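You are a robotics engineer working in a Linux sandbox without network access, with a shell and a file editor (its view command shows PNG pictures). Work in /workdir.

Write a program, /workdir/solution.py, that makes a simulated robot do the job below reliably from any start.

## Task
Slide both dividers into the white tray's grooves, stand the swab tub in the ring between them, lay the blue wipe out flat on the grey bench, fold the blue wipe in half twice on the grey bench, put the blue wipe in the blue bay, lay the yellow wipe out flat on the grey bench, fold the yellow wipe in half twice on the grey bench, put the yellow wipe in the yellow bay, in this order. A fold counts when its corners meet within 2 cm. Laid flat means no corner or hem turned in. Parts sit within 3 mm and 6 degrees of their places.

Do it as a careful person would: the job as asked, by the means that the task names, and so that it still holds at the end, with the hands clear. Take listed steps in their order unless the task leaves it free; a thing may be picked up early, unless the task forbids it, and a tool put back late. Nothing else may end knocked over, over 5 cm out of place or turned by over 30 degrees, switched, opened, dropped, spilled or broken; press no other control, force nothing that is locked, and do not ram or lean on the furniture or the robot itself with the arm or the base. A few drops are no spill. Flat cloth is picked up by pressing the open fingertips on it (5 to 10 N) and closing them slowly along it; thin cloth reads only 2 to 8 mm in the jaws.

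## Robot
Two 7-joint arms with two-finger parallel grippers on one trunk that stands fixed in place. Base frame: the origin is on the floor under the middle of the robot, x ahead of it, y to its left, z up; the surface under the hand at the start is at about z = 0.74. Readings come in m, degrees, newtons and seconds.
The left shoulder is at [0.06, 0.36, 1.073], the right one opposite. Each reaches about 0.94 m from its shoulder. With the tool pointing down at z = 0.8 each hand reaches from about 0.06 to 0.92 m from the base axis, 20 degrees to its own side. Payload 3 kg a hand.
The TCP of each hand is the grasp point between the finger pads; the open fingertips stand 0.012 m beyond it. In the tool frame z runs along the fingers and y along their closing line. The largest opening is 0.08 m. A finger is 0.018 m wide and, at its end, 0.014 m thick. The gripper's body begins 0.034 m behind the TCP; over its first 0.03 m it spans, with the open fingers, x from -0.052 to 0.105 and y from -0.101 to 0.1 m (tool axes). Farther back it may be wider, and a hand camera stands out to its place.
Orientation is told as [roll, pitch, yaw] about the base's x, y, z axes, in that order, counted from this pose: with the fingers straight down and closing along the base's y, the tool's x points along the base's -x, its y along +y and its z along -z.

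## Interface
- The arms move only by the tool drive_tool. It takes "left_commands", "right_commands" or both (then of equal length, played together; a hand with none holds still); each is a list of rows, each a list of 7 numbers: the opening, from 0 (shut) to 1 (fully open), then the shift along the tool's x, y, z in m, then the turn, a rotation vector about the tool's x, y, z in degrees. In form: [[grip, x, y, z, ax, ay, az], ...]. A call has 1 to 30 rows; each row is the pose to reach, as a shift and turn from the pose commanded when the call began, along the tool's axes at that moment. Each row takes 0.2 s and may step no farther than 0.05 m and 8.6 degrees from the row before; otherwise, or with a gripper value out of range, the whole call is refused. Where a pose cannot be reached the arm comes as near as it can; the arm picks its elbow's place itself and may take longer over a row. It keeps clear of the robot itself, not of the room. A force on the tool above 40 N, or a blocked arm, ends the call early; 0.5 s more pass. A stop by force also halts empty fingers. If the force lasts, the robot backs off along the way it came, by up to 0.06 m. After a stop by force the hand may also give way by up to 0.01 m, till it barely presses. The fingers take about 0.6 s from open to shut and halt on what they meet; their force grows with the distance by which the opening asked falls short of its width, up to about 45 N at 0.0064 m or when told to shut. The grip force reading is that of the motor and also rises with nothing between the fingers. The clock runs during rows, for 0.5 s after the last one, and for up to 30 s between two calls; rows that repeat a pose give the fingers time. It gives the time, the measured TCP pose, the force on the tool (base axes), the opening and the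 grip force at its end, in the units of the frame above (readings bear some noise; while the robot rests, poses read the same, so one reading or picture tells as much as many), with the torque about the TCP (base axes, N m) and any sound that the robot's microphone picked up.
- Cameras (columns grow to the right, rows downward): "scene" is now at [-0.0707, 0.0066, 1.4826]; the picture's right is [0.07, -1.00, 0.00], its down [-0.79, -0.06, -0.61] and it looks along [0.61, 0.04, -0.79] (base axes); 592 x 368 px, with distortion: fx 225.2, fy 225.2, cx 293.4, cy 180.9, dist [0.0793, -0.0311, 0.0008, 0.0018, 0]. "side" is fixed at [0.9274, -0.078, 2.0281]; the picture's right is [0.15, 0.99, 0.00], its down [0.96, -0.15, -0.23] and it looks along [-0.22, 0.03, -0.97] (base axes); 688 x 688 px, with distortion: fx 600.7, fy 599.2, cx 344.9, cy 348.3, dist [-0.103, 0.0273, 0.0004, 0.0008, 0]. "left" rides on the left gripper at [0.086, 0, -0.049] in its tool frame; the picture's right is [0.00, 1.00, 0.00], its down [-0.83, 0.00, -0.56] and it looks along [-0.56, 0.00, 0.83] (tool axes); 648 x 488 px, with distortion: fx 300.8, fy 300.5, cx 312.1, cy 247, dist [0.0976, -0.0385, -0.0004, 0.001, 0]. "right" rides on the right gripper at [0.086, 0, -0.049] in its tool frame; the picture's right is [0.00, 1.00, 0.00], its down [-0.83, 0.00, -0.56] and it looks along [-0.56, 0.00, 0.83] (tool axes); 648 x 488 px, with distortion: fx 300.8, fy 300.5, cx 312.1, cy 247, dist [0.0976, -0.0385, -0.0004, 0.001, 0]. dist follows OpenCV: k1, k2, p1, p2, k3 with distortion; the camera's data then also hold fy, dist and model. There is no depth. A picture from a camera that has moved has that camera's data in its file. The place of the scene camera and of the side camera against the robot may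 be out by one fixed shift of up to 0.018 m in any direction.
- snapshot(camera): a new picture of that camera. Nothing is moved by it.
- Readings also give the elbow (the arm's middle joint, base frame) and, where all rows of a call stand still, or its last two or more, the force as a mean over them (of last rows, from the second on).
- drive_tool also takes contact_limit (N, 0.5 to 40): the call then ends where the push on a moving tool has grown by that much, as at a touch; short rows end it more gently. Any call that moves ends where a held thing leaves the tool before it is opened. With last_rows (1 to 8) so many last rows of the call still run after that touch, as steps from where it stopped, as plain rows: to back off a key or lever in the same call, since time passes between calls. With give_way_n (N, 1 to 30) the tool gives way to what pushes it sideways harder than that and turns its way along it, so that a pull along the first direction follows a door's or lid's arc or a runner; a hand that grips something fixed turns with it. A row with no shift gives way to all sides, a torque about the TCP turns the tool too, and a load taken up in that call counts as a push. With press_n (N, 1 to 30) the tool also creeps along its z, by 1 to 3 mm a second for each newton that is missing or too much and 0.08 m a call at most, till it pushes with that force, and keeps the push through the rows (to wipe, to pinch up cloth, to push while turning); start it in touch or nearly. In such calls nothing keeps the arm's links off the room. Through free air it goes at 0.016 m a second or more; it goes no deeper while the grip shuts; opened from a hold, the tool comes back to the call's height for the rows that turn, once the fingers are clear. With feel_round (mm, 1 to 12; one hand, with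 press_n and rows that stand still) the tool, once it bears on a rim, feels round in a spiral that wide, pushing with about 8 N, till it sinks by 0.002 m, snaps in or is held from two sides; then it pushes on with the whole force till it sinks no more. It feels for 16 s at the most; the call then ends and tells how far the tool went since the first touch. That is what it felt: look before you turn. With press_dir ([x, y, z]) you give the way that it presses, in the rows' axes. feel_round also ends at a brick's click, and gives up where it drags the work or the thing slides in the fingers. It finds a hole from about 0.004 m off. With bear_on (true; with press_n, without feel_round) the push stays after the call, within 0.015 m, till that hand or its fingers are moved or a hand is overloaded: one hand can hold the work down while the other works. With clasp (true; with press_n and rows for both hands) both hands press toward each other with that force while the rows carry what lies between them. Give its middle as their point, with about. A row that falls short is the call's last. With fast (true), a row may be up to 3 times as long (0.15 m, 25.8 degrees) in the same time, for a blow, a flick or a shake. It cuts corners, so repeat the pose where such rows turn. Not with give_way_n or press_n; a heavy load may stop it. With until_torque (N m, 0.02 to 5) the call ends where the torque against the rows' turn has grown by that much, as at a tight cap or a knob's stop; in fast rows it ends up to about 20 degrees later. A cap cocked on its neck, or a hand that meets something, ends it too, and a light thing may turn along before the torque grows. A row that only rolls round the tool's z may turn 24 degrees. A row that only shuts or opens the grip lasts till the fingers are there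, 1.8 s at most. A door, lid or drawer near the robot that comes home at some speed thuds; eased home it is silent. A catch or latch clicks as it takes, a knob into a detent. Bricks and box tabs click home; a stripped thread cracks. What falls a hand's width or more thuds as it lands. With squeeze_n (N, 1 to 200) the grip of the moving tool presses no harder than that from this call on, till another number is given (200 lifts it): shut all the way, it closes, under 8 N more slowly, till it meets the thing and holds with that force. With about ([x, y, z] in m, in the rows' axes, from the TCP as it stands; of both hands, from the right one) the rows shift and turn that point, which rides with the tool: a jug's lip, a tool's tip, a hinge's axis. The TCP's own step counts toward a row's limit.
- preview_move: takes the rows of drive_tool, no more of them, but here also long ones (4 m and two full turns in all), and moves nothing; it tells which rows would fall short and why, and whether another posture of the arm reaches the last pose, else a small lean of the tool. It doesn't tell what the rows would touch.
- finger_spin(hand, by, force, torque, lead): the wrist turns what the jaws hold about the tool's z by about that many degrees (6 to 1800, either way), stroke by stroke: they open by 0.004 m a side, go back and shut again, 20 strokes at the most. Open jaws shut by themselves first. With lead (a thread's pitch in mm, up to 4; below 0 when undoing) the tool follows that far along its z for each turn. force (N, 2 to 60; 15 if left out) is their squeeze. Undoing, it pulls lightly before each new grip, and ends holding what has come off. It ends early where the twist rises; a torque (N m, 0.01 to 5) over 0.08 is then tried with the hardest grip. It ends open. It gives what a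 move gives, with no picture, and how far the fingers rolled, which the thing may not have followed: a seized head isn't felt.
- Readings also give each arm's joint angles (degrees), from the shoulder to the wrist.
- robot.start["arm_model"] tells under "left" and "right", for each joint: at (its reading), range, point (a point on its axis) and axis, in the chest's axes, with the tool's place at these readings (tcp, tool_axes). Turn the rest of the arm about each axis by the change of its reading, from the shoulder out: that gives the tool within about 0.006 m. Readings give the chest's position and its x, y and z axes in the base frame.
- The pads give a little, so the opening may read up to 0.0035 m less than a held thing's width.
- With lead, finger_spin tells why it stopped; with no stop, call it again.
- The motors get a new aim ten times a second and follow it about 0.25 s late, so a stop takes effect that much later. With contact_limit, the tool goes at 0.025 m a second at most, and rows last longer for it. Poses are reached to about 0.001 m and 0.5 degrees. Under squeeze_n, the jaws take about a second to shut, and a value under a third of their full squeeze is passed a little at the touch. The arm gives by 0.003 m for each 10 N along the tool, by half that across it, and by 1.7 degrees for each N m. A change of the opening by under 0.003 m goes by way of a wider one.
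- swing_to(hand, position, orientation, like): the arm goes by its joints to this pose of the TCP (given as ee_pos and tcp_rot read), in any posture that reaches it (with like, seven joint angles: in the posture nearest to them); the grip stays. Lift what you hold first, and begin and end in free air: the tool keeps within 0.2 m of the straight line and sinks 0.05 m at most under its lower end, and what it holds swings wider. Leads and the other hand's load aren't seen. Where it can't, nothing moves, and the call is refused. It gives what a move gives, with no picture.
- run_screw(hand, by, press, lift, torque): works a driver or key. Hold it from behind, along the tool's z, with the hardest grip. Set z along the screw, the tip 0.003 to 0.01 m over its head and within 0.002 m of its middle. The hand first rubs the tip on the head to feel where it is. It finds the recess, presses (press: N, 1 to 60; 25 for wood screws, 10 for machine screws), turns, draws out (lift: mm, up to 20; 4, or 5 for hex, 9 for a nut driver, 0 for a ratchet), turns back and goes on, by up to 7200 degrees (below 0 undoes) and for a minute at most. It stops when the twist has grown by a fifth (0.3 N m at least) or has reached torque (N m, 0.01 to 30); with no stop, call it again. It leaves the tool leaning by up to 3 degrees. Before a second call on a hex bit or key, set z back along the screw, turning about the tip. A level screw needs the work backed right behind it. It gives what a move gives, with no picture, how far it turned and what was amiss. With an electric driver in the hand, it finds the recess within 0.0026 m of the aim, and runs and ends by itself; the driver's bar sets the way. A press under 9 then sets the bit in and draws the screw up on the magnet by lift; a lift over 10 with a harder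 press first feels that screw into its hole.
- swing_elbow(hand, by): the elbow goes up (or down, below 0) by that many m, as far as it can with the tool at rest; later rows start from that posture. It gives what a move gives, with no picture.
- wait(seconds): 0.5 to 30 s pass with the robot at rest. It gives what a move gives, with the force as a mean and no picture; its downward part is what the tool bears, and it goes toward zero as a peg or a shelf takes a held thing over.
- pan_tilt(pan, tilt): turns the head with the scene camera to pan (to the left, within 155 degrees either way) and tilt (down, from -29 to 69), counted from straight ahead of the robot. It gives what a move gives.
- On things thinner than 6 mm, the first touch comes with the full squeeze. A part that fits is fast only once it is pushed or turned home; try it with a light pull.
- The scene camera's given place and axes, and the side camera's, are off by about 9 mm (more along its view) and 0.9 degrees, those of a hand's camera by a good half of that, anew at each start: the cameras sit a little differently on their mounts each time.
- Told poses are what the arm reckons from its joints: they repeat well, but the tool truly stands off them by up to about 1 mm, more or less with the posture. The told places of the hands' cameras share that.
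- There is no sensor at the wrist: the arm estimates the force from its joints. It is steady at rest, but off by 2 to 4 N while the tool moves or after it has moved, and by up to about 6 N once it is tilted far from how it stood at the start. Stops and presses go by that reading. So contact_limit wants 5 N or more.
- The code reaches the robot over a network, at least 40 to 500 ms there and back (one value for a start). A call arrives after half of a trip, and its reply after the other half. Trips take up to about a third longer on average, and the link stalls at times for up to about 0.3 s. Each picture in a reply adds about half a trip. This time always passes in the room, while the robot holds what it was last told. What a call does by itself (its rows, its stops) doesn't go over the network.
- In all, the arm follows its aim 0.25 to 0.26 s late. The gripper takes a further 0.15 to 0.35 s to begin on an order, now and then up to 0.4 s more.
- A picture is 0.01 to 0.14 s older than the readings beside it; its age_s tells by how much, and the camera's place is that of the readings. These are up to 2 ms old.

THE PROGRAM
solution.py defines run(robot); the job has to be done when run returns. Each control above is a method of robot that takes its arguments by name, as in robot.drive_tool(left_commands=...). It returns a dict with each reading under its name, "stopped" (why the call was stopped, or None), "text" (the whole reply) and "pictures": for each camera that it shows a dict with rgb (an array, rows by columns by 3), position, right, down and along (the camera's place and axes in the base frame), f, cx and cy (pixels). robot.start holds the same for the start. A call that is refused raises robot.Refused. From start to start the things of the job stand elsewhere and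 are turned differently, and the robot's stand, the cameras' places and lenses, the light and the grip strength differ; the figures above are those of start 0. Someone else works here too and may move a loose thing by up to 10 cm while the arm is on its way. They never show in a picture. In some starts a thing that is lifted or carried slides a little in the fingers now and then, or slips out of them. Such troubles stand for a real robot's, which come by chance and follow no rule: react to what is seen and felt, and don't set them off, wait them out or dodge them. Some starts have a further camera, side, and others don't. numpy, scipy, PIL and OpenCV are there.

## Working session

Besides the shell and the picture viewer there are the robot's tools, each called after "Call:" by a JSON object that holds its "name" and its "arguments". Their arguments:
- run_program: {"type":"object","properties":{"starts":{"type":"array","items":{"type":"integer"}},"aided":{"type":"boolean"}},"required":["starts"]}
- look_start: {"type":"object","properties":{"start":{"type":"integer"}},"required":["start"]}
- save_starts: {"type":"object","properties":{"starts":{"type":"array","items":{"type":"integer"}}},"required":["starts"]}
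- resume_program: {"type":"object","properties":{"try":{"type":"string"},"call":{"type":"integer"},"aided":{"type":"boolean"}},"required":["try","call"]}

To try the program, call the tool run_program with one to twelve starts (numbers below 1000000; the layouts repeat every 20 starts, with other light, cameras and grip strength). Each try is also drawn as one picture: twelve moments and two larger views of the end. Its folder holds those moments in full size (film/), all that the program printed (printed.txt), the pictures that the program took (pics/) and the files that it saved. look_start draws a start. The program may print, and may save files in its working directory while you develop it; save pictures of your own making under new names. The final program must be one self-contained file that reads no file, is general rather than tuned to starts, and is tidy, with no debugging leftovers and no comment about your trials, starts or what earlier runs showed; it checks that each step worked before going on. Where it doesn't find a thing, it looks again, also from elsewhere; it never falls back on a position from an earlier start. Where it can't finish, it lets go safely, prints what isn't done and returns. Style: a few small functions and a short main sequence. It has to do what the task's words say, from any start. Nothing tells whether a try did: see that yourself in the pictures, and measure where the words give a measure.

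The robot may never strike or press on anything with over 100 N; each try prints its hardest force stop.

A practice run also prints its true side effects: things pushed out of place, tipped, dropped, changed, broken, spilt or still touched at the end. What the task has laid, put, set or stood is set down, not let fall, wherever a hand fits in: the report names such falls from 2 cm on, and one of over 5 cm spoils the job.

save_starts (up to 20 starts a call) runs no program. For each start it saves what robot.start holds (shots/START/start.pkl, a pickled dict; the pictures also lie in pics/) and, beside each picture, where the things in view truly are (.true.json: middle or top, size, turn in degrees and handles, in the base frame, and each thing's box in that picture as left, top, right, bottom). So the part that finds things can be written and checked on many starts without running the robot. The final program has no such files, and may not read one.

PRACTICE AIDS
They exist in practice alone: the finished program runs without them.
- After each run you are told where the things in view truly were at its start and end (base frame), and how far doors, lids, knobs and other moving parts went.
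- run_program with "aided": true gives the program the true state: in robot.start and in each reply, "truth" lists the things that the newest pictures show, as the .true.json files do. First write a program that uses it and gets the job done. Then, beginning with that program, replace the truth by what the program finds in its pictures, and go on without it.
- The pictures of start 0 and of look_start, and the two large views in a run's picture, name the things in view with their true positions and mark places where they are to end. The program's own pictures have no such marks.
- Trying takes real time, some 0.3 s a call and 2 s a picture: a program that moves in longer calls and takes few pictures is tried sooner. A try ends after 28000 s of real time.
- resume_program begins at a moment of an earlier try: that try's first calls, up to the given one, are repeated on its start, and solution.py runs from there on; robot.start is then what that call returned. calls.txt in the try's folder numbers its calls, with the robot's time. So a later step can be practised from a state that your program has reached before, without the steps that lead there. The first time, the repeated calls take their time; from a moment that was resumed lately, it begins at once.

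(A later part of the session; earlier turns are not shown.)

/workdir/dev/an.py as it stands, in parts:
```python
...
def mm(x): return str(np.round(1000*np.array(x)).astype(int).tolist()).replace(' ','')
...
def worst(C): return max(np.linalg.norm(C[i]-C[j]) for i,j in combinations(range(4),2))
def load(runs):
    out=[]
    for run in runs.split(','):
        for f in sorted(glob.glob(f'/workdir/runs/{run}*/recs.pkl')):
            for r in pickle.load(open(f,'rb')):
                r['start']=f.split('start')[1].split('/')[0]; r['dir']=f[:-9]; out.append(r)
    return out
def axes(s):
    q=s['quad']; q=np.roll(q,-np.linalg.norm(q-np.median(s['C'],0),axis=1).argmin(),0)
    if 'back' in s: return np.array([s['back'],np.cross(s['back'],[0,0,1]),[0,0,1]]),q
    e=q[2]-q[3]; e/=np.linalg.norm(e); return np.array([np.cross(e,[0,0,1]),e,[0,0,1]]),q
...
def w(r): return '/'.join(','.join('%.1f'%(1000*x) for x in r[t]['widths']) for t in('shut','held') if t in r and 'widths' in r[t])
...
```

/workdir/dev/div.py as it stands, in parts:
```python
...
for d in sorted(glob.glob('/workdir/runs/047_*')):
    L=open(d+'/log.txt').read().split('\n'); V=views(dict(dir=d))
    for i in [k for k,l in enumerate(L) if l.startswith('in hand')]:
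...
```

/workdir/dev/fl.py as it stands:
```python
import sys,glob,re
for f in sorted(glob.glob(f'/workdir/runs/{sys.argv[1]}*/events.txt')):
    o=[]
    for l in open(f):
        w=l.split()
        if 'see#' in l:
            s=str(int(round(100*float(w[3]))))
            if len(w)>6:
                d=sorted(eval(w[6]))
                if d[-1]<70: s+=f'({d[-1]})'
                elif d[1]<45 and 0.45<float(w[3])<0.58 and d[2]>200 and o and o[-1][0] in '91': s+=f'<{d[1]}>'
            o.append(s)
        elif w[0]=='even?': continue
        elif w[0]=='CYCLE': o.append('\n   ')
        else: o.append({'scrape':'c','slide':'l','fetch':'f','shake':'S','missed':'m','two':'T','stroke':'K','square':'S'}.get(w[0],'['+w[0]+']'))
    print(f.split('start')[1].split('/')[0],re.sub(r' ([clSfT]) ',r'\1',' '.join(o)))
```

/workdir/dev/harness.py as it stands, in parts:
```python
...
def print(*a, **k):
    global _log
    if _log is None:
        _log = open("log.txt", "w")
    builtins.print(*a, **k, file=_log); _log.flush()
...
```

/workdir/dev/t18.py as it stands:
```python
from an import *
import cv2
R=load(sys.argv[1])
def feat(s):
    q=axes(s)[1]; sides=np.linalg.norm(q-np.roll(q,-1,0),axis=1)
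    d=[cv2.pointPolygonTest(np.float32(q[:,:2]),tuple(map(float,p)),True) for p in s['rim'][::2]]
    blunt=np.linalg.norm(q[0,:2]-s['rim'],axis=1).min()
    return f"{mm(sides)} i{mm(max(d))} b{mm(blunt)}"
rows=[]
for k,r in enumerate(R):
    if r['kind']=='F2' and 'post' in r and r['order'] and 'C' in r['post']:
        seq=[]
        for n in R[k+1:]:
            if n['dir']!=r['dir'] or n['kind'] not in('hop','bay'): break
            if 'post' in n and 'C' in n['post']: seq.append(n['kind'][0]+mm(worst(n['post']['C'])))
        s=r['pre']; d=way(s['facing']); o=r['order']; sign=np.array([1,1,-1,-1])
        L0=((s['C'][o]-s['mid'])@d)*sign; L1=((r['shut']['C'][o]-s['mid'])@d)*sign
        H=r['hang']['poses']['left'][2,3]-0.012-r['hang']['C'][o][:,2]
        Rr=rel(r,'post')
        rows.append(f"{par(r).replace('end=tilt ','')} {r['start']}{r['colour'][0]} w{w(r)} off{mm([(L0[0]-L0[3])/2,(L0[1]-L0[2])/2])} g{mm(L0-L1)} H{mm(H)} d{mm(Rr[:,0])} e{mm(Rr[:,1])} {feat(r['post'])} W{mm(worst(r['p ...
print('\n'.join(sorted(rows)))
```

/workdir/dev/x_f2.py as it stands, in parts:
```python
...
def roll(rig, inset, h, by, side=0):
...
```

Call:
{"name": "run_program", "arguments": {"starts": [160,161,162,163,166,167,168,169,170,171,177,178], "aided": true}}

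```text
start 160: the program ran to its end; ended at 463 s after 207 calls; force stops 0; side effects: none; picture: runs/065_start160/film.png
truly, at the start (base frame, m): red divider middle [0.792, -0.352, 0.774], turned -83.0 degrees; red divider middle [0.836, -0.346, 0.774], turned -83.0 degrees; swab tub middle [0.794, -0.056, 0.785], turned -125.0 degrees; blue wipe middle [0.674, 0.419, 0.758], its own corners [[0.61, 0.477, 0.741], [0.615, 0.39, 0.741], [0.664, 0.314, 0.741], [0.759, 0.481, 0.745]], 32% lying open; grey bench top [0.62, 0.052, 0.74], turned -90.0 degrees; blue bay top [0.64, -0.187, 0.744], turned 180.0 degrees; yellow wipe middle [0.702, 0.123, 0.755], its own corners [[0.743, 0.062, 0.741], [0.78, 0.173, 0.764], [0.65, 0.233, 0.741], [0.632, 0.016, 0.745]], 43% lying open; yellow bay top [0.64, -0.409, 0.744], turned 180.0 degrees; white tray middle [0.64, -0.298, 0.762], turned 180.0 degrees; black slotted rest middle [0.814, -0.349, 0.75], turned -83.0 degrees
truly, at the end (base frame, m): red divider middle [0.792, -0.352, 0.774], turned -83.0 degrees; red divider middle [0.836, -0.346, 0.774], turned -83.0 degrees; swab tub middle [0.794, -0.056, 0.785], turned -125.0 degrees; blue wipe middle [0.499, 0.482, 0.744], its own corners [[0.448, 0.546, 0.741], [0.446, 0.544, 0.748], [0.441, 0.544, 0.744], [0.442, 0.543, 0.742]], 26% lying open; grey bench top [0.62, 0.052, 0.74], turned -90.0 degrees; blue bay top [0.64, -0.187, 0.744], turned 180.0 degrees; yellow wipe middle [0.39, 0.012, 0.744], its own corners [[0.333, 0.073, 0.748], [0.331, 0.067, 0.744], [0.331, 0.072, 0.743], [0.333, 0.071, 0.741]], 27% lying open; yellow bay top [0.64, -0.409, 0.744], turned 180.0 degrees; white tray middle [0.64, -0.298, 0.762], turned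 180.0 degrees
real 836 elbows [0.4819, -0.3691]

start 161: the program ran to its end; ended at 405 s after 216 calls; force stops 0; side effects: none; picture: runs/065_start161/film.png
truly, at the start (base frame, m): red divider middle [0.843, -0.231, 0.774], turned -113.0 degrees; red divider middle [0.883, -0.248, 0.774], turned -113.0 degrees; swab tub middle [0.779, -0.055, 0.785], turned -73.0 degrees; blue wipe middle [0.677, 0.401, 0.758], its own corners [[0.597, 0.415, 0.741], [0.633, 0.354, 0.741], [0.696, 0.306, 0.741], [0.733, 0.494, 0.746]], 33% lying open; grey bench top [0.62, 0.052, 0.74], turned -90.0 degrees; blue bay top [0.64, -0.187, 0.744], turned 180.0 degrees; yellow wipe middle [0.753, 0.086, 0.755], its own corners [[0.783, 0.037, 0.743], [0.818, 0.166, 0.741], [0.717, 0.175, 0.741], [0.715, -0.03, 0.746]], 39% lying open; yellow bay top [0.64, -0.409, 0.744], turned 180.0 degrees; white tray middle [0.64, -0.298, 0.762], turned 180.0 degrees
truly, at the end (base frame, m): red divider middle [0.843, -0.231, 0.774], turned -113.0 degrees; red divider middle [0.883, -0.248, 0.774], turned -113.0 degrees; swab tub middle [0.779, -0.055, 0.785], turned -73.0 degrees; blue wipe middle [0.499, 0.482, 0.744], its own corners [[0.443, 0.543, 0.741], [0.444, 0.543, 0.749], [0.438, 0.541, 0.745], [0.441, 0.54, 0.743]], 27% lying open; grey bench top [0.62, 0.052, 0.74], turned -90.0 degrees; blue bay top [0.64, -0.187, 0.744], turned 180.0 degrees; yellow wipe middle [0.393, 0.015, 0.744], its own corners [[0.343, 0.082, 0.745], [0.346, 0.078, 0.743], [0.331, 0.072, 0.741], [0.339, 0.075, 0.741]], 26% lying open; yellow bay top [0.64, -0.409, 0.744], turned 180.0 degrees; white tray middle [0.64, -0.298, 0.762], turned 180.0 degrees
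real 728 elbows [0.484, -0.3669]

start 162: the program ran to its end; ended at 349 s after 203 calls; force stops 0; side effects: none; picture: runs/065_start162/film.png
truly, at the start (base frame, m): red divider middle [0.787, -0.265, 0.774], turned -75.0 degrees; red divider middle [0.83, -0.254, 0.774], turned -75.0 degrees; swab tub middle [0.857, -0.039, 0.785], turned -138.0 degrees; blue wipe middle [0.616, 0.391, 0.757], its own corners [[0.575, 0.424, 0.741], [0.547, 0.365, 0.759], [0.615, 0.264, 0.741], [0.724, 0.431, 0.746]], 37% lying open; grey bench top [0.62, 0.052, 0.74], turned -90.0 degrees; blue bay top [0.64, -0.187, 0.744], turned 180.0 degrees; yellow wipe middle [0.771, 0.077, 0.754], its own corners [[0.806, 0.043, 0.742], [0.837, 0.151, 0.751], [0.709, 0.172, 0.741], [0.714, -0.045, 0.744]], 46% lying open; yellow bay top [0.64, -0.409, 0.744], turned 180.0 degrees; white tray middle [0.64, -0.298, 0.762], turned 180.0 degrees; black slotted rest middle [0.809, -0.259, 0.75], turned -75.0 degrees
truly, at the end (base frame, m): red divider middle [0.787, -0.265, 0.774], turned -75.0 degrees; red divider middle [0.83, -0.254, 0.774], turned -75.0 degrees; swab tub middle [0.857, -0.039, 0.785], turned -138.0 degrees; blue wipe middle [0.504, 0.483, 0.744], its own corners [[0.456, 0.549, 0.741], [0.442, 0.538, 0.745], [0.43, 0.53, 0.741], [0.455, 0.547, 0.744]], 27% lying open; grey bench top [0.62, 0.052, 0.74], turned -90.0 degrees; blue bay top [0.64, -0.187, 0.744], turned 180.0 degrees; yellow wipe middle [0.393, 0.013, 0.744], its own corners [[0.33, 0.067, 0.743], [0.333, 0.068, 0.743], [0.339, 0.073, 0.741], [0.333, 0.068, 0.749]], 25% lying open; yellow bay top [0.64, -0.409, 0.744], turned 180.0 degrees; white tray middle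 [0.64, -0.298, 0.762], turned 180.0 degrees
real 684 elbows [0.4841, -0.367]

start 163: the program ran to its end; ended at 337 s after 193 calls; force stops 0; side effects: none; picture: runs/065_start163/film.png
truly, at the start (base frame, m): red divider middle [0.795, -0.312, 0.774], turned -96.0 degrees; red divider middle [0.838, -0.316, 0.774], turned -96.0 degrees; swab tub middle [0.788, -0.166, 0.785], turned 70.0 degrees; blue wipe middle [0.693, 0.393, 0.76], its own corners [[0.632, 0.452, 0.741], [0.615, 0.366, 0.741], [0.679, 0.309, 0.741], [0.775, 0.453, 0.745]], 32% lying open; grey bench top [0.62, 0.052, 0.74], turned -90.0 degrees; blue bay top [0.64, -0.187, 0.744], turned 180.0 degrees; yellow wipe middle [0.723, 0.1, 0.756], its own corners [[0.755, 0.063, 0.741], [0.803, 0.145, 0.779], [0.685, 0.211, 0.741], [0.63, 0.009, 0.743]], 42% lying open; yellow bay top [0.64, -0.409, 0.744], turned 180.0 degrees; white tray middle [0.64, -0.298, 0.762], turned 180.0 degrees; black slotted rest middle [0.816, -0.314, 0.75], turned -96.0 degrees
truly, at the end (base frame, m): red divider middle [0.795, -0.312, 0.774], turned -96.0 degrees; red divider middle [0.838, -0.316, 0.774], turned -96.0 degrees; swab tub middle [0.788, -0.166, 0.785], turned 70.0 degrees; blue wipe middle [0.498, 0.483, 0.744], its own corners [[0.442, 0.543, 0.741], [0.44, 0.543, 0.746], [0.436, 0.542, 0.744], [0.441, 0.54, 0.743]], 27% lying open; grey bench top [0.62, 0.052, 0.74], turned -90.0 degrees; blue bay top [0.64, -0.187, 0.744], turned 180.0 degrees; yellow wipe middle [0.393, 0.012, 0.744], its own corners [[0.333, 0.079, 0.741], [0.333, 0.074, 0.741], [0.333, 0.058, 0.743], [0.336, 0.059, 0.741]], 28% lying open; yellow bay top [0.64, -0.409, 0.744], turned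 180.0 degrees; white tray middle [0.64, -0.298, 0.762], turned 180.0 degrees
real 649 elbows [0.4812, -0.366]

start 166: the program ran to its end; ended at 358 s after 205 calls; force stops 0; side effects: none; picture: runs/065_start166/film.png
truly, at the start (base frame, m): red divider middle [0.793, -0.316, 0.774], turned -111.0 degrees; red divider middle [0.834, -0.333, 0.774], turned -111.0 degrees; swab tub middle [0.868, -0.104, 0.785], turned -23.0 degrees; blue wipe middle [0.686, 0.41, 0.756], its own corners [[0.636, 0.464, 0.741], [0.609, 0.399, 0.741], [0.679, 0.289, 0.742], [0.781, 0.454, 0.745]], 35% lying open; grey bench top [0.62, 0.052, 0.74], turned -90.0 degrees; blue bay top [0.64, -0.187, 0.744], turned 180.0 degrees; yellow wipe middle [0.79, 0.093, 0.756], its own corners [[0.83, 0.067, 0.741], [0.836, 0.187, 0.741], [0.764, 0.175, 0.745], [0.741, -0.019, 0.745]], 37% lying open; yellow bay top [0.64, -0.409, 0.744], turned 180.0 degrees; white tray middle [0.64, -0.298, 0.762], turned 180.0 degrees; black slotted rest middle [0.813, -0.325, 0.75], turned -111.0 degrees
truly, at the end (base frame, m): red divider middle [0.793, -0.316, 0.774], turned -111.0 degrees; red divider middle [0.834, -0.333, 0.774], turned -111.0 degrees; swab tub middle [0.868, -0.104, 0.785], turned -23.0 degrees; blue wipe middle [0.494, 0.482, 0.744], its own corners [[0.429, 0.534, 0.743], [0.444, 0.542, 0.741], [0.434, 0.54, 0.746], [0.434, 0.539, 0.744]], 27% lying open; grey bench top [0.62, 0.052, 0.74], turned -90.0 degrees; blue bay top [0.64, -0.187, 0.744], turned 180.0 degrees; yellow wipe middle [0.391, 0.014, 0.745], its own corners [[0.337, 0.075, 0.75], [0.339, 0.072, 0.744], [0.329, 0.071, 0.741], [0.337, 0.074, 0.741]], 26% lying open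; yellow bay top [0.64, -0.409, 0.744], turned 180.0 degrees; white tray middle [0.64, -0.298, 0.762], turned 180.0 degrees
real 659 elbows [0.4821, -0.362]

start 167: the program ran to its end; ended at 423 s after 227 calls; force stops 0; side effects: none; picture: runs/065_start167/film.png
truly, at the start (base frame, m): red divider middle [0.805, -0.308, 0.774], turned -111.0 degrees; red divider middle [0.846, -0.324, 0.774], turned -111.0 degrees; swab tub middle [0.833, -0.005, 0.785], turned -55.0 degrees; blue wipe middle [0.664, 0.406, 0.757], its own corners [[0.613, 0.418, 0.741], [0.618, 0.336, 0.745], [0.721, 0.307, 0.744], [0.718, 0.497, 0.746]], 37% lying open; grey bench top [0.62, 0.052, 0.74], turned -90.0 degrees; blue bay top [0.64, -0.187, 0.744], turned 180.0 degrees; yellow wipe middle [0.735, 0.11, 0.755], its own corners [[0.754, 0.07, 0.741], [0.819, 0.146, 0.769], [0.664, 0.217, 0.741], [0.672, 0.008, 0.744]], 40% lying open; yellow bay top [0.64, -0.409, 0.744], turned 180.0 degrees; white tray middle [0.64, -0.298, 0.762], turned 180.0 degrees; black slotted rest middle [0.826, -0.316, 0.75], turned -111.0 degrees
truly, at the end (base frame, m): red divider middle [0.805, -0.308, 0.774], turned -111.0 degrees; red divider middle [0.846, -0.324, 0.774], turned -111.0 degrees; swab tub middle [0.833, -0.005, 0.785], turned -55.0 degrees; blue wipe middle [0.498, 0.481, 0.744], its own corners [[0.445, 0.541, 0.749], [0.442, 0.539, 0.748], [0.43, 0.533, 0.746], [0.444, 0.54, 0.744]], 26% lying open; grey bench top [0.62, 0.052, 0.74], turned -90.0 degrees; blue bay top [0.64, -0.187, 0.744], turned 180.0 degrees; yellow wipe middle [0.389, 0.013, 0.744], its own corners [[0.334, 0.075, 0.753], [0.329, 0.069, 0.744], [0.329, 0.071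, 0.742], [0.336, 0.075, 0.741]], 27% lying open; yellow bay top [0.64, -0.409, 0.744], turned 180.0 degrees; white tray middle [0.64, -0.298, 0.762], turned 180.0 degrees
real 740 elbows [0.559, -0.3651]

start 168: the program ran to its end; ended at 405 s after 199 calls; force stops 0; side effects: none; picture: runs/065_start168/film.png
truly, at the start (base frame, m): red divider middle [0.791, -0.253, 0.774], turned -87.0 degrees; red divider middle [0.835, -0.251, 0.774], turned -87.0 degrees; swab tub middle [0.765, 0.014, 0.785], turned -134.0 degrees; blue wipe middle [0.636, 0.381, 0.758], its own corners [[0.57, 0.433, 0.741], [0.545, 0.347, 0.741], [0.638, 0.279, 0.741], [0.719, 0.454, 0.745]], 35% lying open; grey bench top [0.62, 0.052, 0.74], turned -90.0 degrees; blue bay top [0.64, -0.187, 0.744], turned 180.0 degrees; yellow wipe middle [0.729, 0.118, 0.755], its own corners [[0.767, 0.065, 0.741], [0.823, 0.164, 0.753], [0.689, 0.229, 0.741], [0.659, 0.021, 0.742]], 41% lying open; yellow bay top [0.64, -0.409, 0.744], turned 180.0 degrees; white tray middle [0.64, -0.298, 0.762], turned 180.0 degrees; black slotted rest middle [0.813, -0.252, 0.75], turned -87.0 degrees
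truly, at the end (base frame, m): red divider middle [0.791, -0.253, 0.774], turned -87.0 degrees; red divider middle [0.835, -0.251, 0.774], turned -87.0 degrees; swab tub middle [0.765, 0.014, 0.785], turned -134.0 degrees; blue wipe middle [0.501, 0.482, 0.744], its own corners [[0.445, 0.54, 0.741], [0.452, 0.547, 0.746], [0.442, 0.543, 0.744], [0.442, 0.538, 0.743]], 27% lying open; grey bench top [0.62, 0.052, 0.74], turned -90.0 degrees; blue bay top [0.64, -0.187, 0.744], turned 180.0 degrees; yellow wipe middle [0.39, 0.015, 0.744], its own corners [[0.339, 0.08, 0.748], [0.336, 0.074, 0.744], [0.333, 0.074, 0.742], [0.336, 0.075, 0.741]], 26% lying open; yellow bay top [0.64, -0.409, 0.744], turned 180.0 degrees; white tray middle [0.64, -0.298, 0.762], turned 180.0 degrees
real 720 elbows [0.487, -0.363]

start 169: the program ran to its end; ended at 516 s after 225 calls; force stops 0; side effects: none; picture: runs/065_start169/film.png
truly, at the start (base frame, m): red divider middle [0.812, -0.229, 0.774], turned -108.0 degrees; red divider middle [0.854, -0.242, 0.774], turned -108.0 degrees; swab tub middle [0.752, -0.049, 0.785], turned 128.0 degrees; blue wipe middle [0.724, 0.392, 0.759], its own corners [[0.656, 0.408, 0.741], [0.681, 0.325, 0.741], [0.761, 0.298, 0.741], [0.769, 0.486, 0.745]], 33% lying open; grey bench top [0.62, 0.052, 0.74], turned -90.0 degrees; blue bay top [0.64, -0.187, 0.744], turned 180.0 degrees; yellow wipe middle [0.74, 0.113, 0.754], its own corners [[0.76, 0.07, 0.744], [0.802, 0.183, 0.76], [0.705, 0.212, 0.741], [0.695, 0.004, 0.747]], 38% lying open; yellow bay top [0.64, -0.409, 0.744], turned 180.0 degrees; white tray middle [0.64, -0.298, 0.762], turned 180.0 degrees; black slotted rest middle [0.833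, -0.235, 0.75], turned -108.0 degrees
truly, at the end (base frame, m): red divider middle [0.812, -0.229, 0.774], turned -108.0 degrees; red divider middle [0.854, -0.242, 0.774], turned -108.0 degrees; swab tub middle [0.752, -0.049, 0.785], turned 128.0 degrees; blue wipe middle [0.497, 0.481, 0.744], its own corners [[0.437, 0.54, 0.748], [0.434, 0.537, 0.744], [0.434, 0.536, 0.743], [0.447, 0.541, 0.741]], 26% lying open; grey bench top [0.62, 0.052, 0.74], turned -90.0 degrees; blue bay top [0.64, -0.187, 0.744], turned 180.0 degrees; yellow wipe middle [0.39, 0.018, 0.744], its own corners [[0.332, 0.093, 0.741], [0.326, 0.085, 0.741], [0.342, 0.069, 0.741], [0.346, 0.071, 0.741]], 30% lying open; yellow bay top [0.64, -0.409, 0.744], turned 180.0 degrees; white tray middle [0.64, -0.298, 0.762], turned 180.0 degrees
real 896 elbows [0.482, -0.3692]

start 170: the program ran to its end; ended at 407 s after 214 calls; force stops 1, the hardest at 46 N; side effects: none; picture: runs/065_start170/film.png
truly, at the start (base frame, m): red divider middle [0.776, -0.251, 0.774], turned -88.0 degrees; red divider middle [0.82, -0.25, 0.774], turned -88.0 degrees; swab tub middle [0.774, -0.023, 0.785], turned 123.0 degrees; blue wipe middle [0.681, 0.397, 0.758], its own corners [[0.608, 0.453, 0.741], [0.593, 0.371, 0.741], [0.675, 0.287, 0.741], [0.768, 0.452, 0.746]], 33% lying open; grey bench top [0.62, 0.052, 0.74], turned -90.0 degrees; blue bay top [0.64, -0.187, 0.744], turned 180.0 degrees; yellow wipe middle [0.824, 0.113, 0.756], its own corners [[0.857, 0.059, 0.743], [0.905, 0.146, 0.777], [0.749, 0.212, 0.741], [0.776, 0.01, 0.745]], 39% lying open; yellow bay top [0.64, -0.409, 0.744], turned 180.0 degrees; white tray middle [0.64, -0.298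, 0.762], turned 180.0 degrees; black slotted rest middle [0.798, -0.25, 0.75], turned -88.0 degrees
truly, at the end (base frame, m): red divider middle [0.776, -0.251, 0.774], turned -88.0 degrees; red divider middle [0.82, -0.25, 0.774], turned -88.0 degrees; swab tub middle [0.731, -0.05, 0.761], turned 85.0 degrees; blue wipe middle [0.5, 0.479, 0.744], its own corners [[0.436, 0.534, 0.742], [0.444, 0.535, 0.741], [0.441, 0.537, 0.747], [0.436, 0.532, 0.744]], 27% lying open; grey bench top [0.62, 0.052, 0.74], turned -90.0 degrees; blue bay top [0.64, -0.187, 0.744], turned 180.0 degrees; yellow wipe middle [0.39, 0.014, 0.744], its own corners [[0.332, 0.075, 0.747], [0.332, 0.071, 0.744], [0.333, 0.074, 0.742], [0.336, 0.075, 0.741]], 26% lying open; yellow bay top [0.64, -0.409, 0.744], turned 180.0 degrees; white tray middle [0.64, -0.298, 0.762], turned 180.0 degrees
real 714 elbows [0.4841, -0.3642]

start 171: the program ran to its end; ended at 421 s after 217 calls; force stops 0; side effects: none; picture: runs/065_start171/film.png
truly, at the start (base frame, m): red divider middle [0.777, -0.239, 0.774], turned -99.0 degrees; red divider middle [0.82, -0.246, 0.774], turned -99.0 degrees; swab tub middle [0.68, -0.018, 0.785], turned -155.0 degrees; blue wipe middle [0.658, 0.434, 0.758], its own corners [[0.607, 0.449, 0.741], [0.624, 0.37, 0.752], [0.66, 0.337, 0.741], [0.749, 0.492, 0.748]], 31% lying open; grey bench top [0.62, 0.052, 0.74], turned -90.0 degrees; blue bay top [0.64, -0.187, 0.744], turned 180.0 degrees; yellow wipe middle [0.818, 0.145, 0.757], its own corners [[0.858, 0.11, 0.741], [0.862, 0.23, 0.762], [0.766, 0.224, 0.743], [0.803, 0.032, 0.747]], 34% lying open; yellow bay top [0.64, -0.409, 0.744], turned 180.0 degrees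; white tray middle [0.64, -0.298, 0.762], turned 180.0 degrees; black slotted rest middle [0.799, -0.243, 0.75], turned -99.0 degrees
truly, at the end (base frame, m): red divider middle [0.777, -0.239, 0.774], turned -99.0 degrees; red divider middle [0.82, -0.246, 0.774], turned -99.0 degrees; swab tub middle [0.621, -0.054, 0.76], turned -89.0 degrees; blue wipe middle [0.503, 0.481, 0.744], its own corners [[0.453, 0.547, 0.747], [0.449, 0.545, 0.745], [0.438, 0.535, 0.741], [0.454, 0.542, 0.741]], 28% lying open; grey bench top [0.62, 0.052, 0.74], turned -90.0 degrees; blue bay top [0.64, -0.187, 0.744], turned 180.0 degrees; yellow wipe middle [0.389, 0.012, 0.744], its own corners [[0.333, 0.074, 0.751], [0.33, 0.068, 0.745], [0.33, 0.071, 0.742], [0.335, 0.072, 0.741]], 27% lying open; yellow bay top [0.64, -0.409, 0.744], turned 180.0 degrees; white tray middle [0.64, -0.298, 0.762], turned 180.0 degrees
real 753 elbows [0.4819, -0.3619]

start 177: the program ran to its end; ended at 431 s after 203 calls; force stops 0; side effects: none; picture: runs/065_start177/film.png
truly, at the start (base frame, m): red divider middle [0.856, -0.325, 0.774], turned -53.0 degrees; red divider middle [0.891, -0.299, 0.774], turned -53.0 degrees; swab tub middle [0.793, -0.125, 0.785], turned 86.0 degrees; blue wipe middle [0.652, 0.39, 0.758], its own corners [[0.584, 0.457, 0.741], [0.569, 0.367, 0.741], [0.661, 0.302, 0.743], [0.733, 0.456, 0.745]], 33% lying open; grey bench top [0.62, 0.052, 0.74], turned -90.0 degrees; blue bay top [0.64, -0.187, 0.744], turned 180.0 degrees; yellow wipe middle [0.72, 0.12, 0.757], its own corners [[0.754, 0.069, 0.743], [0.795, 0.185, 0.758], [0.707, 0.203, 0.741], [0.666, 0.018, 0.744]], 37% lying open; yellow bay top [0.64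, -0.409, 0.744], turned 180.0 degrees; white tray middle [0.64, -0.298, 0.762], turned 180.0 degrees; black slotted rest middle [0.873, -0.312, 0.75], turned -53.0 degrees
truly, at the end (base frame, m): red divider middle [0.856, -0.325, 0.774], turned -53.0 degrees; red divider middle [0.891, -0.299, 0.774], turned -53.0 degrees; swab tub middle [0.793, -0.125, 0.785], turned 86.0 degrees; blue wipe middle [0.5, 0.482, 0.744], its own corners [[0.437, 0.54, 0.742], [0.453, 0.546, 0.741], [0.446, 0.542, 0.746], [0.442, 0.539, 0.744]], 28% lying open; grey bench top [0.62, 0.052, 0.74], turned -90.0 degrees; blue bay top [0.64, -0.187, 0.744], turned 180.0 degrees; yellow wipe middle [0.392, 0.014, 0.744], its own corners [[0.323, 0.066, 0.744], [0.34, 0.076, 0.741], [0.351, 0.085, 0.743], [0.343, 0.079, 0.741]], 28% lying open; yellow bay top [0.64, -0.409, 0.744], turned 180.0 degrees; white tray middle [0.64, -0.298, 0.762], turned 180.0 degrees
real 783 elbows [0.4819, -0.3628]

start 178: the program ran to its end; ended at 433 s after 230 calls; force stops 0; side effects: none; picture: runs/065_start178/film.png
truly, at the start (base frame, m): red divider middle [0.795, -0.219, 0.774], turned -106.0 degrees; red divider middle [0.838, -0.232, 0.774], turned -106.0 degrees; swab tub middle [0.768, -0.033, 0.785], turned 166.0 degrees; blue wipe middle [0.593, 0.392, 0.759], its own corners [[0.52, 0.401, 0.741], [0.545, 0.333, 0.741], [0.597, 0.306, 0.741], [0.656, 0.477, 0.746]], 32% lying open; grey bench top [0.62, 0.052, 0.74], turned -90.0 degrees; blue bay top [0.64, -0.187, 0.744], turned 180.0 degrees; yellow wipe middle [0.724, 0.104, 0.756], its own corners [[0.761, 0.054, 0.742], [0.811, 0.145, 0.77], [0.66, 0.213, 0.741], [0.656, 0.001, 0.744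]], 41% lying open; yellow bay top [0.64, -0.409, 0.744], turned 180.0 degrees; white tray middle [0.64, -0.298, 0.762], turned 180.0 degrees; black slotted rest middle [0.816, -0.225, 0.75], turned -106.0 degrees
truly, at the end (base frame, m): red divider middle [0.795, -0.219, 0.774], turned -106.0 degrees; red divider middle [0.838, -0.232, 0.774], turned -106.0 degrees; swab tub middle [0.768, -0.033, 0.785], turned 166.0 degrees; blue wipe middle [0.497, 0.48, 0.744], its own corners [[0.445, 0.548, 0.746], [0.436, 0.539, 0.742], [0.433, 0.53, 0.743], [0.438, 0.53, 0.741]], 28% lying open; grey bench top [0.62, 0.052, 0.74], turned -90.0 degrees; blue bay top [0.64, -0.187, 0.744], turned 180.0 degrees; yellow wipe middle [0.39, 0.011, 0.744], its own corners [[0.33, 0.069, 0.752], [0.329, 0.065, 0.744], [0.328, 0.065, 0.742], [0.331, 0.065, 0.741]], 26% lying open; yellow bay top [0.64, -0.409, 0.744], turned 180.0 degrees; white tray middle [0.64, -0.298, 0.762], turned 180.0 degrees
real 744 elbows [0.4799, -0.371]
```

```bash
cd /workdir/dev; python3 fl.py 065; python3 t18.py 065 | sed -E 's/ force=6//' | cut -c1-190
```

```text
160 
    30f42c45T70c96c97 50<5>l50 27(8) 
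    44f87c97 51<4>l51 26(7)
161 
    33f66c95c97l98S100 51<6>l51 27(9) 
    38f81c87c97c99S100 51<3>l51 27(16)
162 
    37f47c60c75c98S100 51<5>l51 27(32) 
    45f97l98S100 51<6>l51 25(11)
163 
    32f67c96c99S101 51<3>l51 26(7) 
    44f84c98c100 51<4>l51 28(21)
166 
    36f38c80c100S101 51<5>l51 27(17) 
    39f78c89c100S101 51<5>l51 26(13)
167 
    37f41c56c69c99S100 m 98 51<4>l51 27(19) 
    40f79c86c100S101 51<7>l51 27(13)
168 
    35f65c93c99S101 51<3>l51 27(13) 
    41f81c94c99S100 51<5>l51 26(10)
169 
    33f34c34T70c96c99S100 50<6>l50 27(14) 
    38f78c98S99 51<5>l51 30(26)
170 
    33f42c56c67c84c99 51<4>l51 27(8) 
    42f42f80c98S100 51<5>l51 26(7)
171 
    30f44c62c94c99 51<7>l51 27(20) 
    35f81c82c84c99S100 51<9>l51 26(10)
177 
    33f42c51c63c98 50<4>l50 27(17) 
    36f91c98c99S100 51<4>l51 27(34)
178 
    32f42c46T86c98c97S99 51<6>l51 28(23) 
    43f82c86c100S101 51<9>l51 26(12)
op=68 rise=7 span=30 160y w4.6,3.8 off[0,-3] g[24,23,25,24] H[101,104,107,102] d[0,2,2] e[2,-4,1] [125,124,125,125] i1 b2 W7 
op=68 rise=7 span=30 161b w5.3,4.5 off[-3,1] g[27,27,24,25] H[95,106,103,99] d[-1,5,2] e[0,-2,-3] [126,125,125,127] i2 b3 W9 
op=68 rise=7 span=30 162b w4.1,4.1 off[1,3] g[24,19,37,37] H[101,116,92,92] d[14,26,1] e[-11,-19,-2] [135,123,120,136] i11 b17 W32 
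op=68 rise=7 span=30 163b w4.9,4.1 off[-2,0] g[24,24,28,30] H[100,104,101,98] d[3,6,2] e[0,-1,-3] [124,125,124,126] i1 b2 W7 
op=68 rise=7 span=30 166y w4.2,3.6 off[1,0] g[28,28,24,24] H[96,93,105,98] d[0,-2,8] e[1,-2,-3] [127,122,124,126] i3 b6 W13 
op=68 rise=7 span=30 167y w4.8,4.8 off[0,1] g[28,27,22,23] H[100,106,107,99] d[2,7,7] e[0,-6,-4] [125,123,124,129] i4 b6 W13 
op=68 rise=7 span=30 170y w4.1,4.8 off[1,0] g[25,24,24,24] H[100,103,104,99] d[4,4,3] e[0,-4,-1] [124,124,124,126] i1 b2 W7 
op=68 rise=7 span=30 171b w7.2,4.1 off[1,-1] g[22,22,21,23] H[99,101,111,96] d[1,5,16] e[5,3,-6] [128,123,124,135] i9 b11 W20 
op=68 rise=7 span=30 178b w4.2,3.6 off[1,-1] g[36,27,26,25] H[81,100,107,101] d[-8,2,5] e[18,8,-1] [141,124,122,128] i8 b12 W23 
op=72 rise=7 span=27 161y w4.8,4.2 off[1,0] g[39,39,26,29] H[87,87,101,94] d[-4,-7,8] e[7,3,-3] [132,123,122,128] i8 b12 W16 
op=72 rise=7 span=27 167b w4.2,3.2 off[3,1] g[27,27,18,25] H[99,101,115,97] d[-2,2,15] e[2,-1,-7] [127,122,122,134] i9 b11 W19 
op=72 rise=7 span=27 168y w6.5,4.3 off[0,-1] g[32,29,23,23] H[92,100,104,101] d[-3,0,3] e[5,-1,-1] [128,124,123,124] i3 b5 W10 
op=72 rise=7 span=27 169b w5.0,4.3 off[2,0] g[27,27,27,36] H[99,102,104,90] d[10,13,13] e[-1,-4,-4] [125,126,124,128] i2 b2 W14 
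op=72 rise=7 span=27 177b w4.2,3.6 off[0,-2] g[23,23,29,37] H[97,103,106,88] d[7,11,16] e[-4,-7,-6] [125,125,125,132] i4 b5 W17 
op=72 rise=7 span=27 178y w4.5,4.2 off[0,-2] g[25,25,23,24] H[101,104,107,102] d[1,2,3] e[4,0,0] [126,124,123,126] i2 b3 W12 
op=72 rise=8 span=36 160b w4.6,4.2 off[-2,0] g[38,39,37,38] H[90,95,95,90] d[2,7,6] e[-1,-2,-2] [124,126,125,128] i2 b2 W8 
op=72 rise=8 span=36 162y w6.0,10.3 off[0,0] g[26,26,28,31] H[98,101,101,94] d[6,9,6] e[-5,-6,-5] [123,121,123,125] i5 b3 W11 
op=72 rise=8 span=36 163y w4.6,3.5 off[-1,-2] g[24,24,24,24] H[101,104,104,100] d[3,3,3] e[20,15,-1] [143,130,122,124] i17 b3 W21 
op=72 rise=8 span=36 166b w5.5,3.8 off[1,-3] g[23,22,30,38] H[103,105,107,92] d[11,10,15] e[-3,-3,-8] [125,126,125,128] i2 b3 W17 
op=72 rise=8 span=36 168b w6.5,4.6 off[-1,1] g[37,30,25,27] H[89,102,102,100] d[-7,3,2] e[7,3,-2] [129,126,123,127] i4 b5 W13 
op=72 rise=8 span=36 169y w5.0,3.4 off[2,0] g[31,26,36,36] H[94,99,94,90] d[14,20,4] e[22,14,-2] [140,140,125,132] i14 b7 W26 
op=72 rise=8 span=36 170b w5.1,3.7 off[0,-3] g[23,23,25,24] H[103,107,107,101] d[3,7,7] e[2,-3,-1] [125,124,124,130] i3 b5 W8 
op=72 rise=8 span=36 171y w4.6,3.5 off[0,-2] g[23,22,26,26] H[100,104,106,99] d[2,5,5] e[2,-4,-1] [126,124,123,128] i3 b4 W10 
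op=72 rise=8 span=36 177y w6.4,4.2 off[0,-2] g[35,34,23,25] H[87,94,112,96] d[-11,-3,17] e[9,3,-10] [135,125,121,136] i15 b22 W34 
```

```bash
cd /workdir/dev; cat > t23.py <<'EOF'
from an import *
import cv2, matplotlib
matplotlib.use('Agg')
import matplotlib.pyplot as plt
EOF
python3 t23.py; cat > t23.py <<'EOF'
from an import *
import cv2
def feats(s):
    q=axes(s)[1][:,:2]; rim=s['rim']
    u=lambda v:v/np.linalg.norm(v)
    out=u(q[0]-q[2]); e=np.array([-out[1],out[0]])
    dep=(rim@out).max()-rim@out
    ws=[np.ptp(rim[dep<D]@e)-2*D for D in (0.004,0.008,0.014,0.025)]
    d=[cv2.pointPolygonTest(np.float32(q),tuple(map(float,p)),True) for p in rim[::2]]
    sides=np.linalg.norm(q-np.roll(q,-1,0),axis=1)
    return np.array(ws+[max(d),np.linalg.norm(q[0]-rim,axis=1).min(),sides.max()-.1225,.173-np.ptp(rim@out)])*1000
if __name__=='__main__':
  for kind,runs in (('F2','049,052,053,054,059,061,065'),('hop','050,052,053,054,059,061'),('bay','049,061')):
    X=[];Y=[]
    for r in load(runs):
        if r['kind']==kind and 'post' in r and 'C' in r['post'] and 'rim' in r['post'] and worst(r['post']['C'])<0.05:
            C=r['post']['C']; X.append(feats(r['post'])); Y.append([1000*worst(C),1000*worst(C[:,:2])])
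    X=np.array(X);Y=np.array(Y); print(kind,len(X),'bad',(Y[:,0]>20).sum(),'bad2d',(Y[:,1]>20).sum())
    for k,n in enumerate('w4 w8 w14 w25 stray blunt side short'.split()):
        x=X[:,k]; o=[]
        for keep in (0.5,0.7,0.85,0.95):
            t=np.quantile(x[Y[:,0]<=20],keep); o.append(f"t{t:.1f}:{((x<=t)&(Y[:,0]>20)).sum()}/{((x<=t)&(Y[:,1]>20)).sum()}")
        print('  ',n,'r %.2f %.2f'%(np.corrcoef(x,Y[:,0])[0,1],np.corrcoef(x,Y[:,1])[0,1]),*o)
EOF
python3 t23.py
```

```text
F2 163 bad 68 bad2d 62
   w4 r 0.43 0.43 t4.9:28/27 t6.8:30/29 t10.1:33/32 t16.1:40/38
   w8 r 0.77 0.78 t5.8:8/7 t8.8:10/9 t11.1:14/13 t15.9:27/25
   w14 r 0.82 0.83 t6.1:2/1 t7.8:4/3 t10.6:14/13 t14.1:24/22
   w25 r 0.82 0.82 t5.1:4/3 t6.4:5/4 t8.9:10/9 t12.7:26/24
   stray r 0.82 0.82 t3.0:3/2 t4.6:7/6 t6.5:15/14 t8.7:24/22
   blunt r 0.81 0.81 t3.4:5/4 t5.0:8/7 t7.7:18/17 t10.8:25/23
   side r 0.84 0.85 t5.3:3/2 t7.3:10/9 t9.4:11/10 t12.5:23/21
   short r 0.23 0.23 t1.9:26/22 t2.6:35/30 t4.9:50/45 t8.5:56/51
hop 196 bad 50 bad2d 40
   w4 r 0.52 0.47 t7.5:16/14 t9.3:18/16 t12.5:24/20 t17.5:40/32
   w8 r 0.63 0.60 t7.0:14/12 t8.5:16/14 t11.2:24/20 t16.1:39/31
   w14 r 0.60 0.58 t4.3:13/12 t6.1:18/16 t8.6:25/21 t13.0:40/32
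   w25 r 0.45 0.47 t0.7:17/16 t2.0:22/18 t4.6:33/27 t8.8:44/35
   stray r 0.51 0.51 t3.5:13/12 t4.9:20/18 t6.5:29/24 t7.8:37/30
   blunt r 0.54 0.53 t3.4:16/14 t4.5:22/18 t5.8:30/24 t9.3:45/36
   side r 0.50 0.58 t4.8:13/9 t6.3:20/14 t9.6:36/28 t11.5:39/31
   short r -0.10 -0.12 t2.3:24/19 t3.1:29/22 t4.1:37/30 t6.6:47/37
bay 47 bad 8 bad2d 5
   w4 r 0.34 0.39 t4.8:1/1 t6.4:3/2 t10.4:5/3 t14.4:7/4
   w8 r 0.43 0.52 t5.2:1/0 t7.5:3/2 t11.8:7/4 t13.3:7/4
   w14 r 0.31 0.35 t4.5:2/1 t6.7:4/3 t10.3:7/4 t12.3:7/4
   w25 r 0.24 0.24 t2.2:2/2 t4.1:4/4 t8.1:6/4 t9.5:7/4
   stray r 0.25 0.19 t5.9:1/1 t8.0:4/2 t9.7:7/5 t13.1:7/5
   blunt r 0.36 0.40 t1.7:1/1 t3.6:3/2 t6.5:6/4 t8.1:7/4
   side r 0.14 0.02 t6.8:2/2 t8.8:5/4 t13.9:7/5 t17.2:7/5
   short r -0.04 0.05 t2.5:3/2 t4.5:7/5 t5.7:8/5 t7.6:8/5Traceback (most recent call last):
  File "/workdir/dev/t23.py", line 2, in <module>
    import cv2, matplotlib
ModuleNotFoundError: No module named 'matplotlib'
```

```bash
cd /workdir/dev; python3 - <<'EOF'
from an import *
import re
for r in sorted([r for r in load('061') if r['kind'] in('bay',) and 'post' in r],key=lambda r:worst(r['pre']['C'])-worst(r['post']['C']))[:12]:
    L=[l for l in open(r['dir']+'/log.txt') if l[0]=='[' and r['shut']['n']-2<=int(l[1:l.index(']')])<=r['off']['n'] and ' r:' in l]
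    s=r['shut']; P=s['poses']['right']; b=s['back']; A=np.array([b,np.cross(b,[0,0,1]),[0,0,1]]); X=(s['C'][r['order']]-P[:3,3])@A.T
    print(r['start'],r['cycle'],r['shut']['n'],'d',mm(X[:,0]),'e',mm(X[:,1]),'z',mm(X[:,2]+.012),[round(1000*float(re.search(r' w([0-9.e-]+)',l).group(1)),1) for l in L],[l[l.index('!!'):][:60] for l in L if '!!' in l])
EOF
ls ../runs/061_start162/film; grep -n "" ../runs/061_start164/events.txt | sed -n 25,60p | cut -c1-120
```

```text
162 0 200 d [15,18,18,18] e [0,0,-1,0] z [20,9,8,1] [4.6, 4.6, 4.6, 4.4, 4.4, 35.0, 52.0] []
167 1 352 d [16,3,20,18] e [8,-3,-1,-2] z [26,25,20,4] [5.1, 5.1, 5.1, 4.8, 4.8, 34.9, 51.8] []
166 1 311 d [15,14,17,15] e [3,-3,-3,3] z [28,19,10,3] [6.7, 6.7, 6.7, 6.3, 6.3, 35.2, 52.2] []
162 1 321 d [6,11,18,18] e [-7,-1,-3,3] z [33,24,18,17] [5.7, 5.7, 5.7, 5.1, 5.1, 35.2, 52.2] []
168 0 187 d [19,18,20,15] e [6,0,-8,0] z [25,18,22,8] [6.7, 6.7, 6.7, 6.5, 6.7, 34.8, 51.6] []
171 1 417 d [21,15,18,14] e [0,-2,4,4] z [27,9,14,1] [6.1, 6.1, 6.1, 5.5, 5.5, 34.8, 51.6] []
170 1 313 d [18,14,18,11] e [4,-2,1,-2] z [31,14,17,2] [5.8, 5.8, 5.8, 4.8, 4.8, 35.0, 52.0] []
161 0 176 d [15,19,17,17] e [-1,-3,0,2] z [22,12,11,12] [5.3, 5.3, 5.0, 4.8, 4.8, 35.3, 52.4] []
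163 1 327 d [15,16,19,9] e [1,-7,-3,2] z [23,20,14,5] [6.7, 6.7, 6.7, 6.4, 6.4, 35.4, 52.5] []
165 1 594 d [13,16,12,11] e [2,-3,2,1] z [16,17,3,-1] [6.2, 6.2, 6.2, 5.6, 5.6, 35.7, 51.5] []
163 0 180 d [14,18,14,16] e [0,-1,0,1] z [28,16,14,13] [5.2, 5.2, 5.2, 4.9, 4.9, 34.8, 51.9] []
169 0 252 d [7,14,21,10] e [4,2,-3,1] z [42,15,15,4] [5.6, 5.6, 5.6, 5.0, 5.0, 35.3, 52.1] []
00_0s.png
01_31s.png
02_75s.png
03_111s.png
04_183s.png
05_265s.png
06_397s.png
07_549s.png
08_683s.png
09_800s.png
10_994s.png
11_1119s.png
25:  see#39 t487 share 0.65 true 0.65 [66,185,216,149,210,198] 0.772
26:scrape 80
27:  see#40 t505 share 0.79 true 0.78 [161,226,211,240,304,290] 0.762
28:scrape 268
29:  see#41 t522 share 0.92 true 0.91 [242,215,218,240,319,327] 0.76
30:    even? 0 0.921 [246,219,235,239] 6 8
31:scrape 277
32:  see#42 t540 share 0.95 true 0.94 [242,237,210,240,324,333] 0.754
33:    even? 0 0.947 [237,230,245,241] 12 12
34:scrape 451
35:  see#43 t558 share 0.98 true 0.96 [242,238,221,243,327,340] 0.755
36:    even? 0 0.978 [239,243,242,245] 11 12
37:scrape 629
38:  see#44 t575 share 0.95 true 0.94 [242,240,212,240,325,335] 0.754
39:    even? 0 0.953 [238,231,245,241] 11 12
40:stroke
41:  see#46 t594 share 0.25 true 0.96 [240,241,228,240,337,335] 0.753
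42:two [2.3,1.9]
43:  see#49 t630 share 0.20 true 0.62 [243,110,143,144,220,227] 0.776
44:two [2.3,2.7]
45:  see#52 t669 share 0.12 true 0.35 [216,67,142,51,153,196] 0.787
46:scrape 100
47:  see#54 t679 share 0.13 true 0.35 [216,67,142,51,153,196] 0.787
48:scrape 93
49:  see#56 t688 share 0.15 true 0.35 [216,67,142,51,153,196] 0.787
50:scrape 90
51:  see#58 t697 share 0.17 true 0.35 [216,67,142,51,153,196] 0.787
52:scrape 101
53:  see#60 t706 share 0.20 true 0.35 [216,67,142,51,153,196] 0.787
54:two [1.9,3.8]
55:  see#63 t747 share 0.11 true 0.32 [179,84,77,41,105,146] 0.788
56:scrape 99
57:  see#65 t756 share 0.13 true 0.32 [179,84,77,41,105,146] 0.788
58:scrape 95
59:  see#67 t765 share 0.15 true 0.32 [179,84,77,41,105,146] 0.788
60:scrape 93
```

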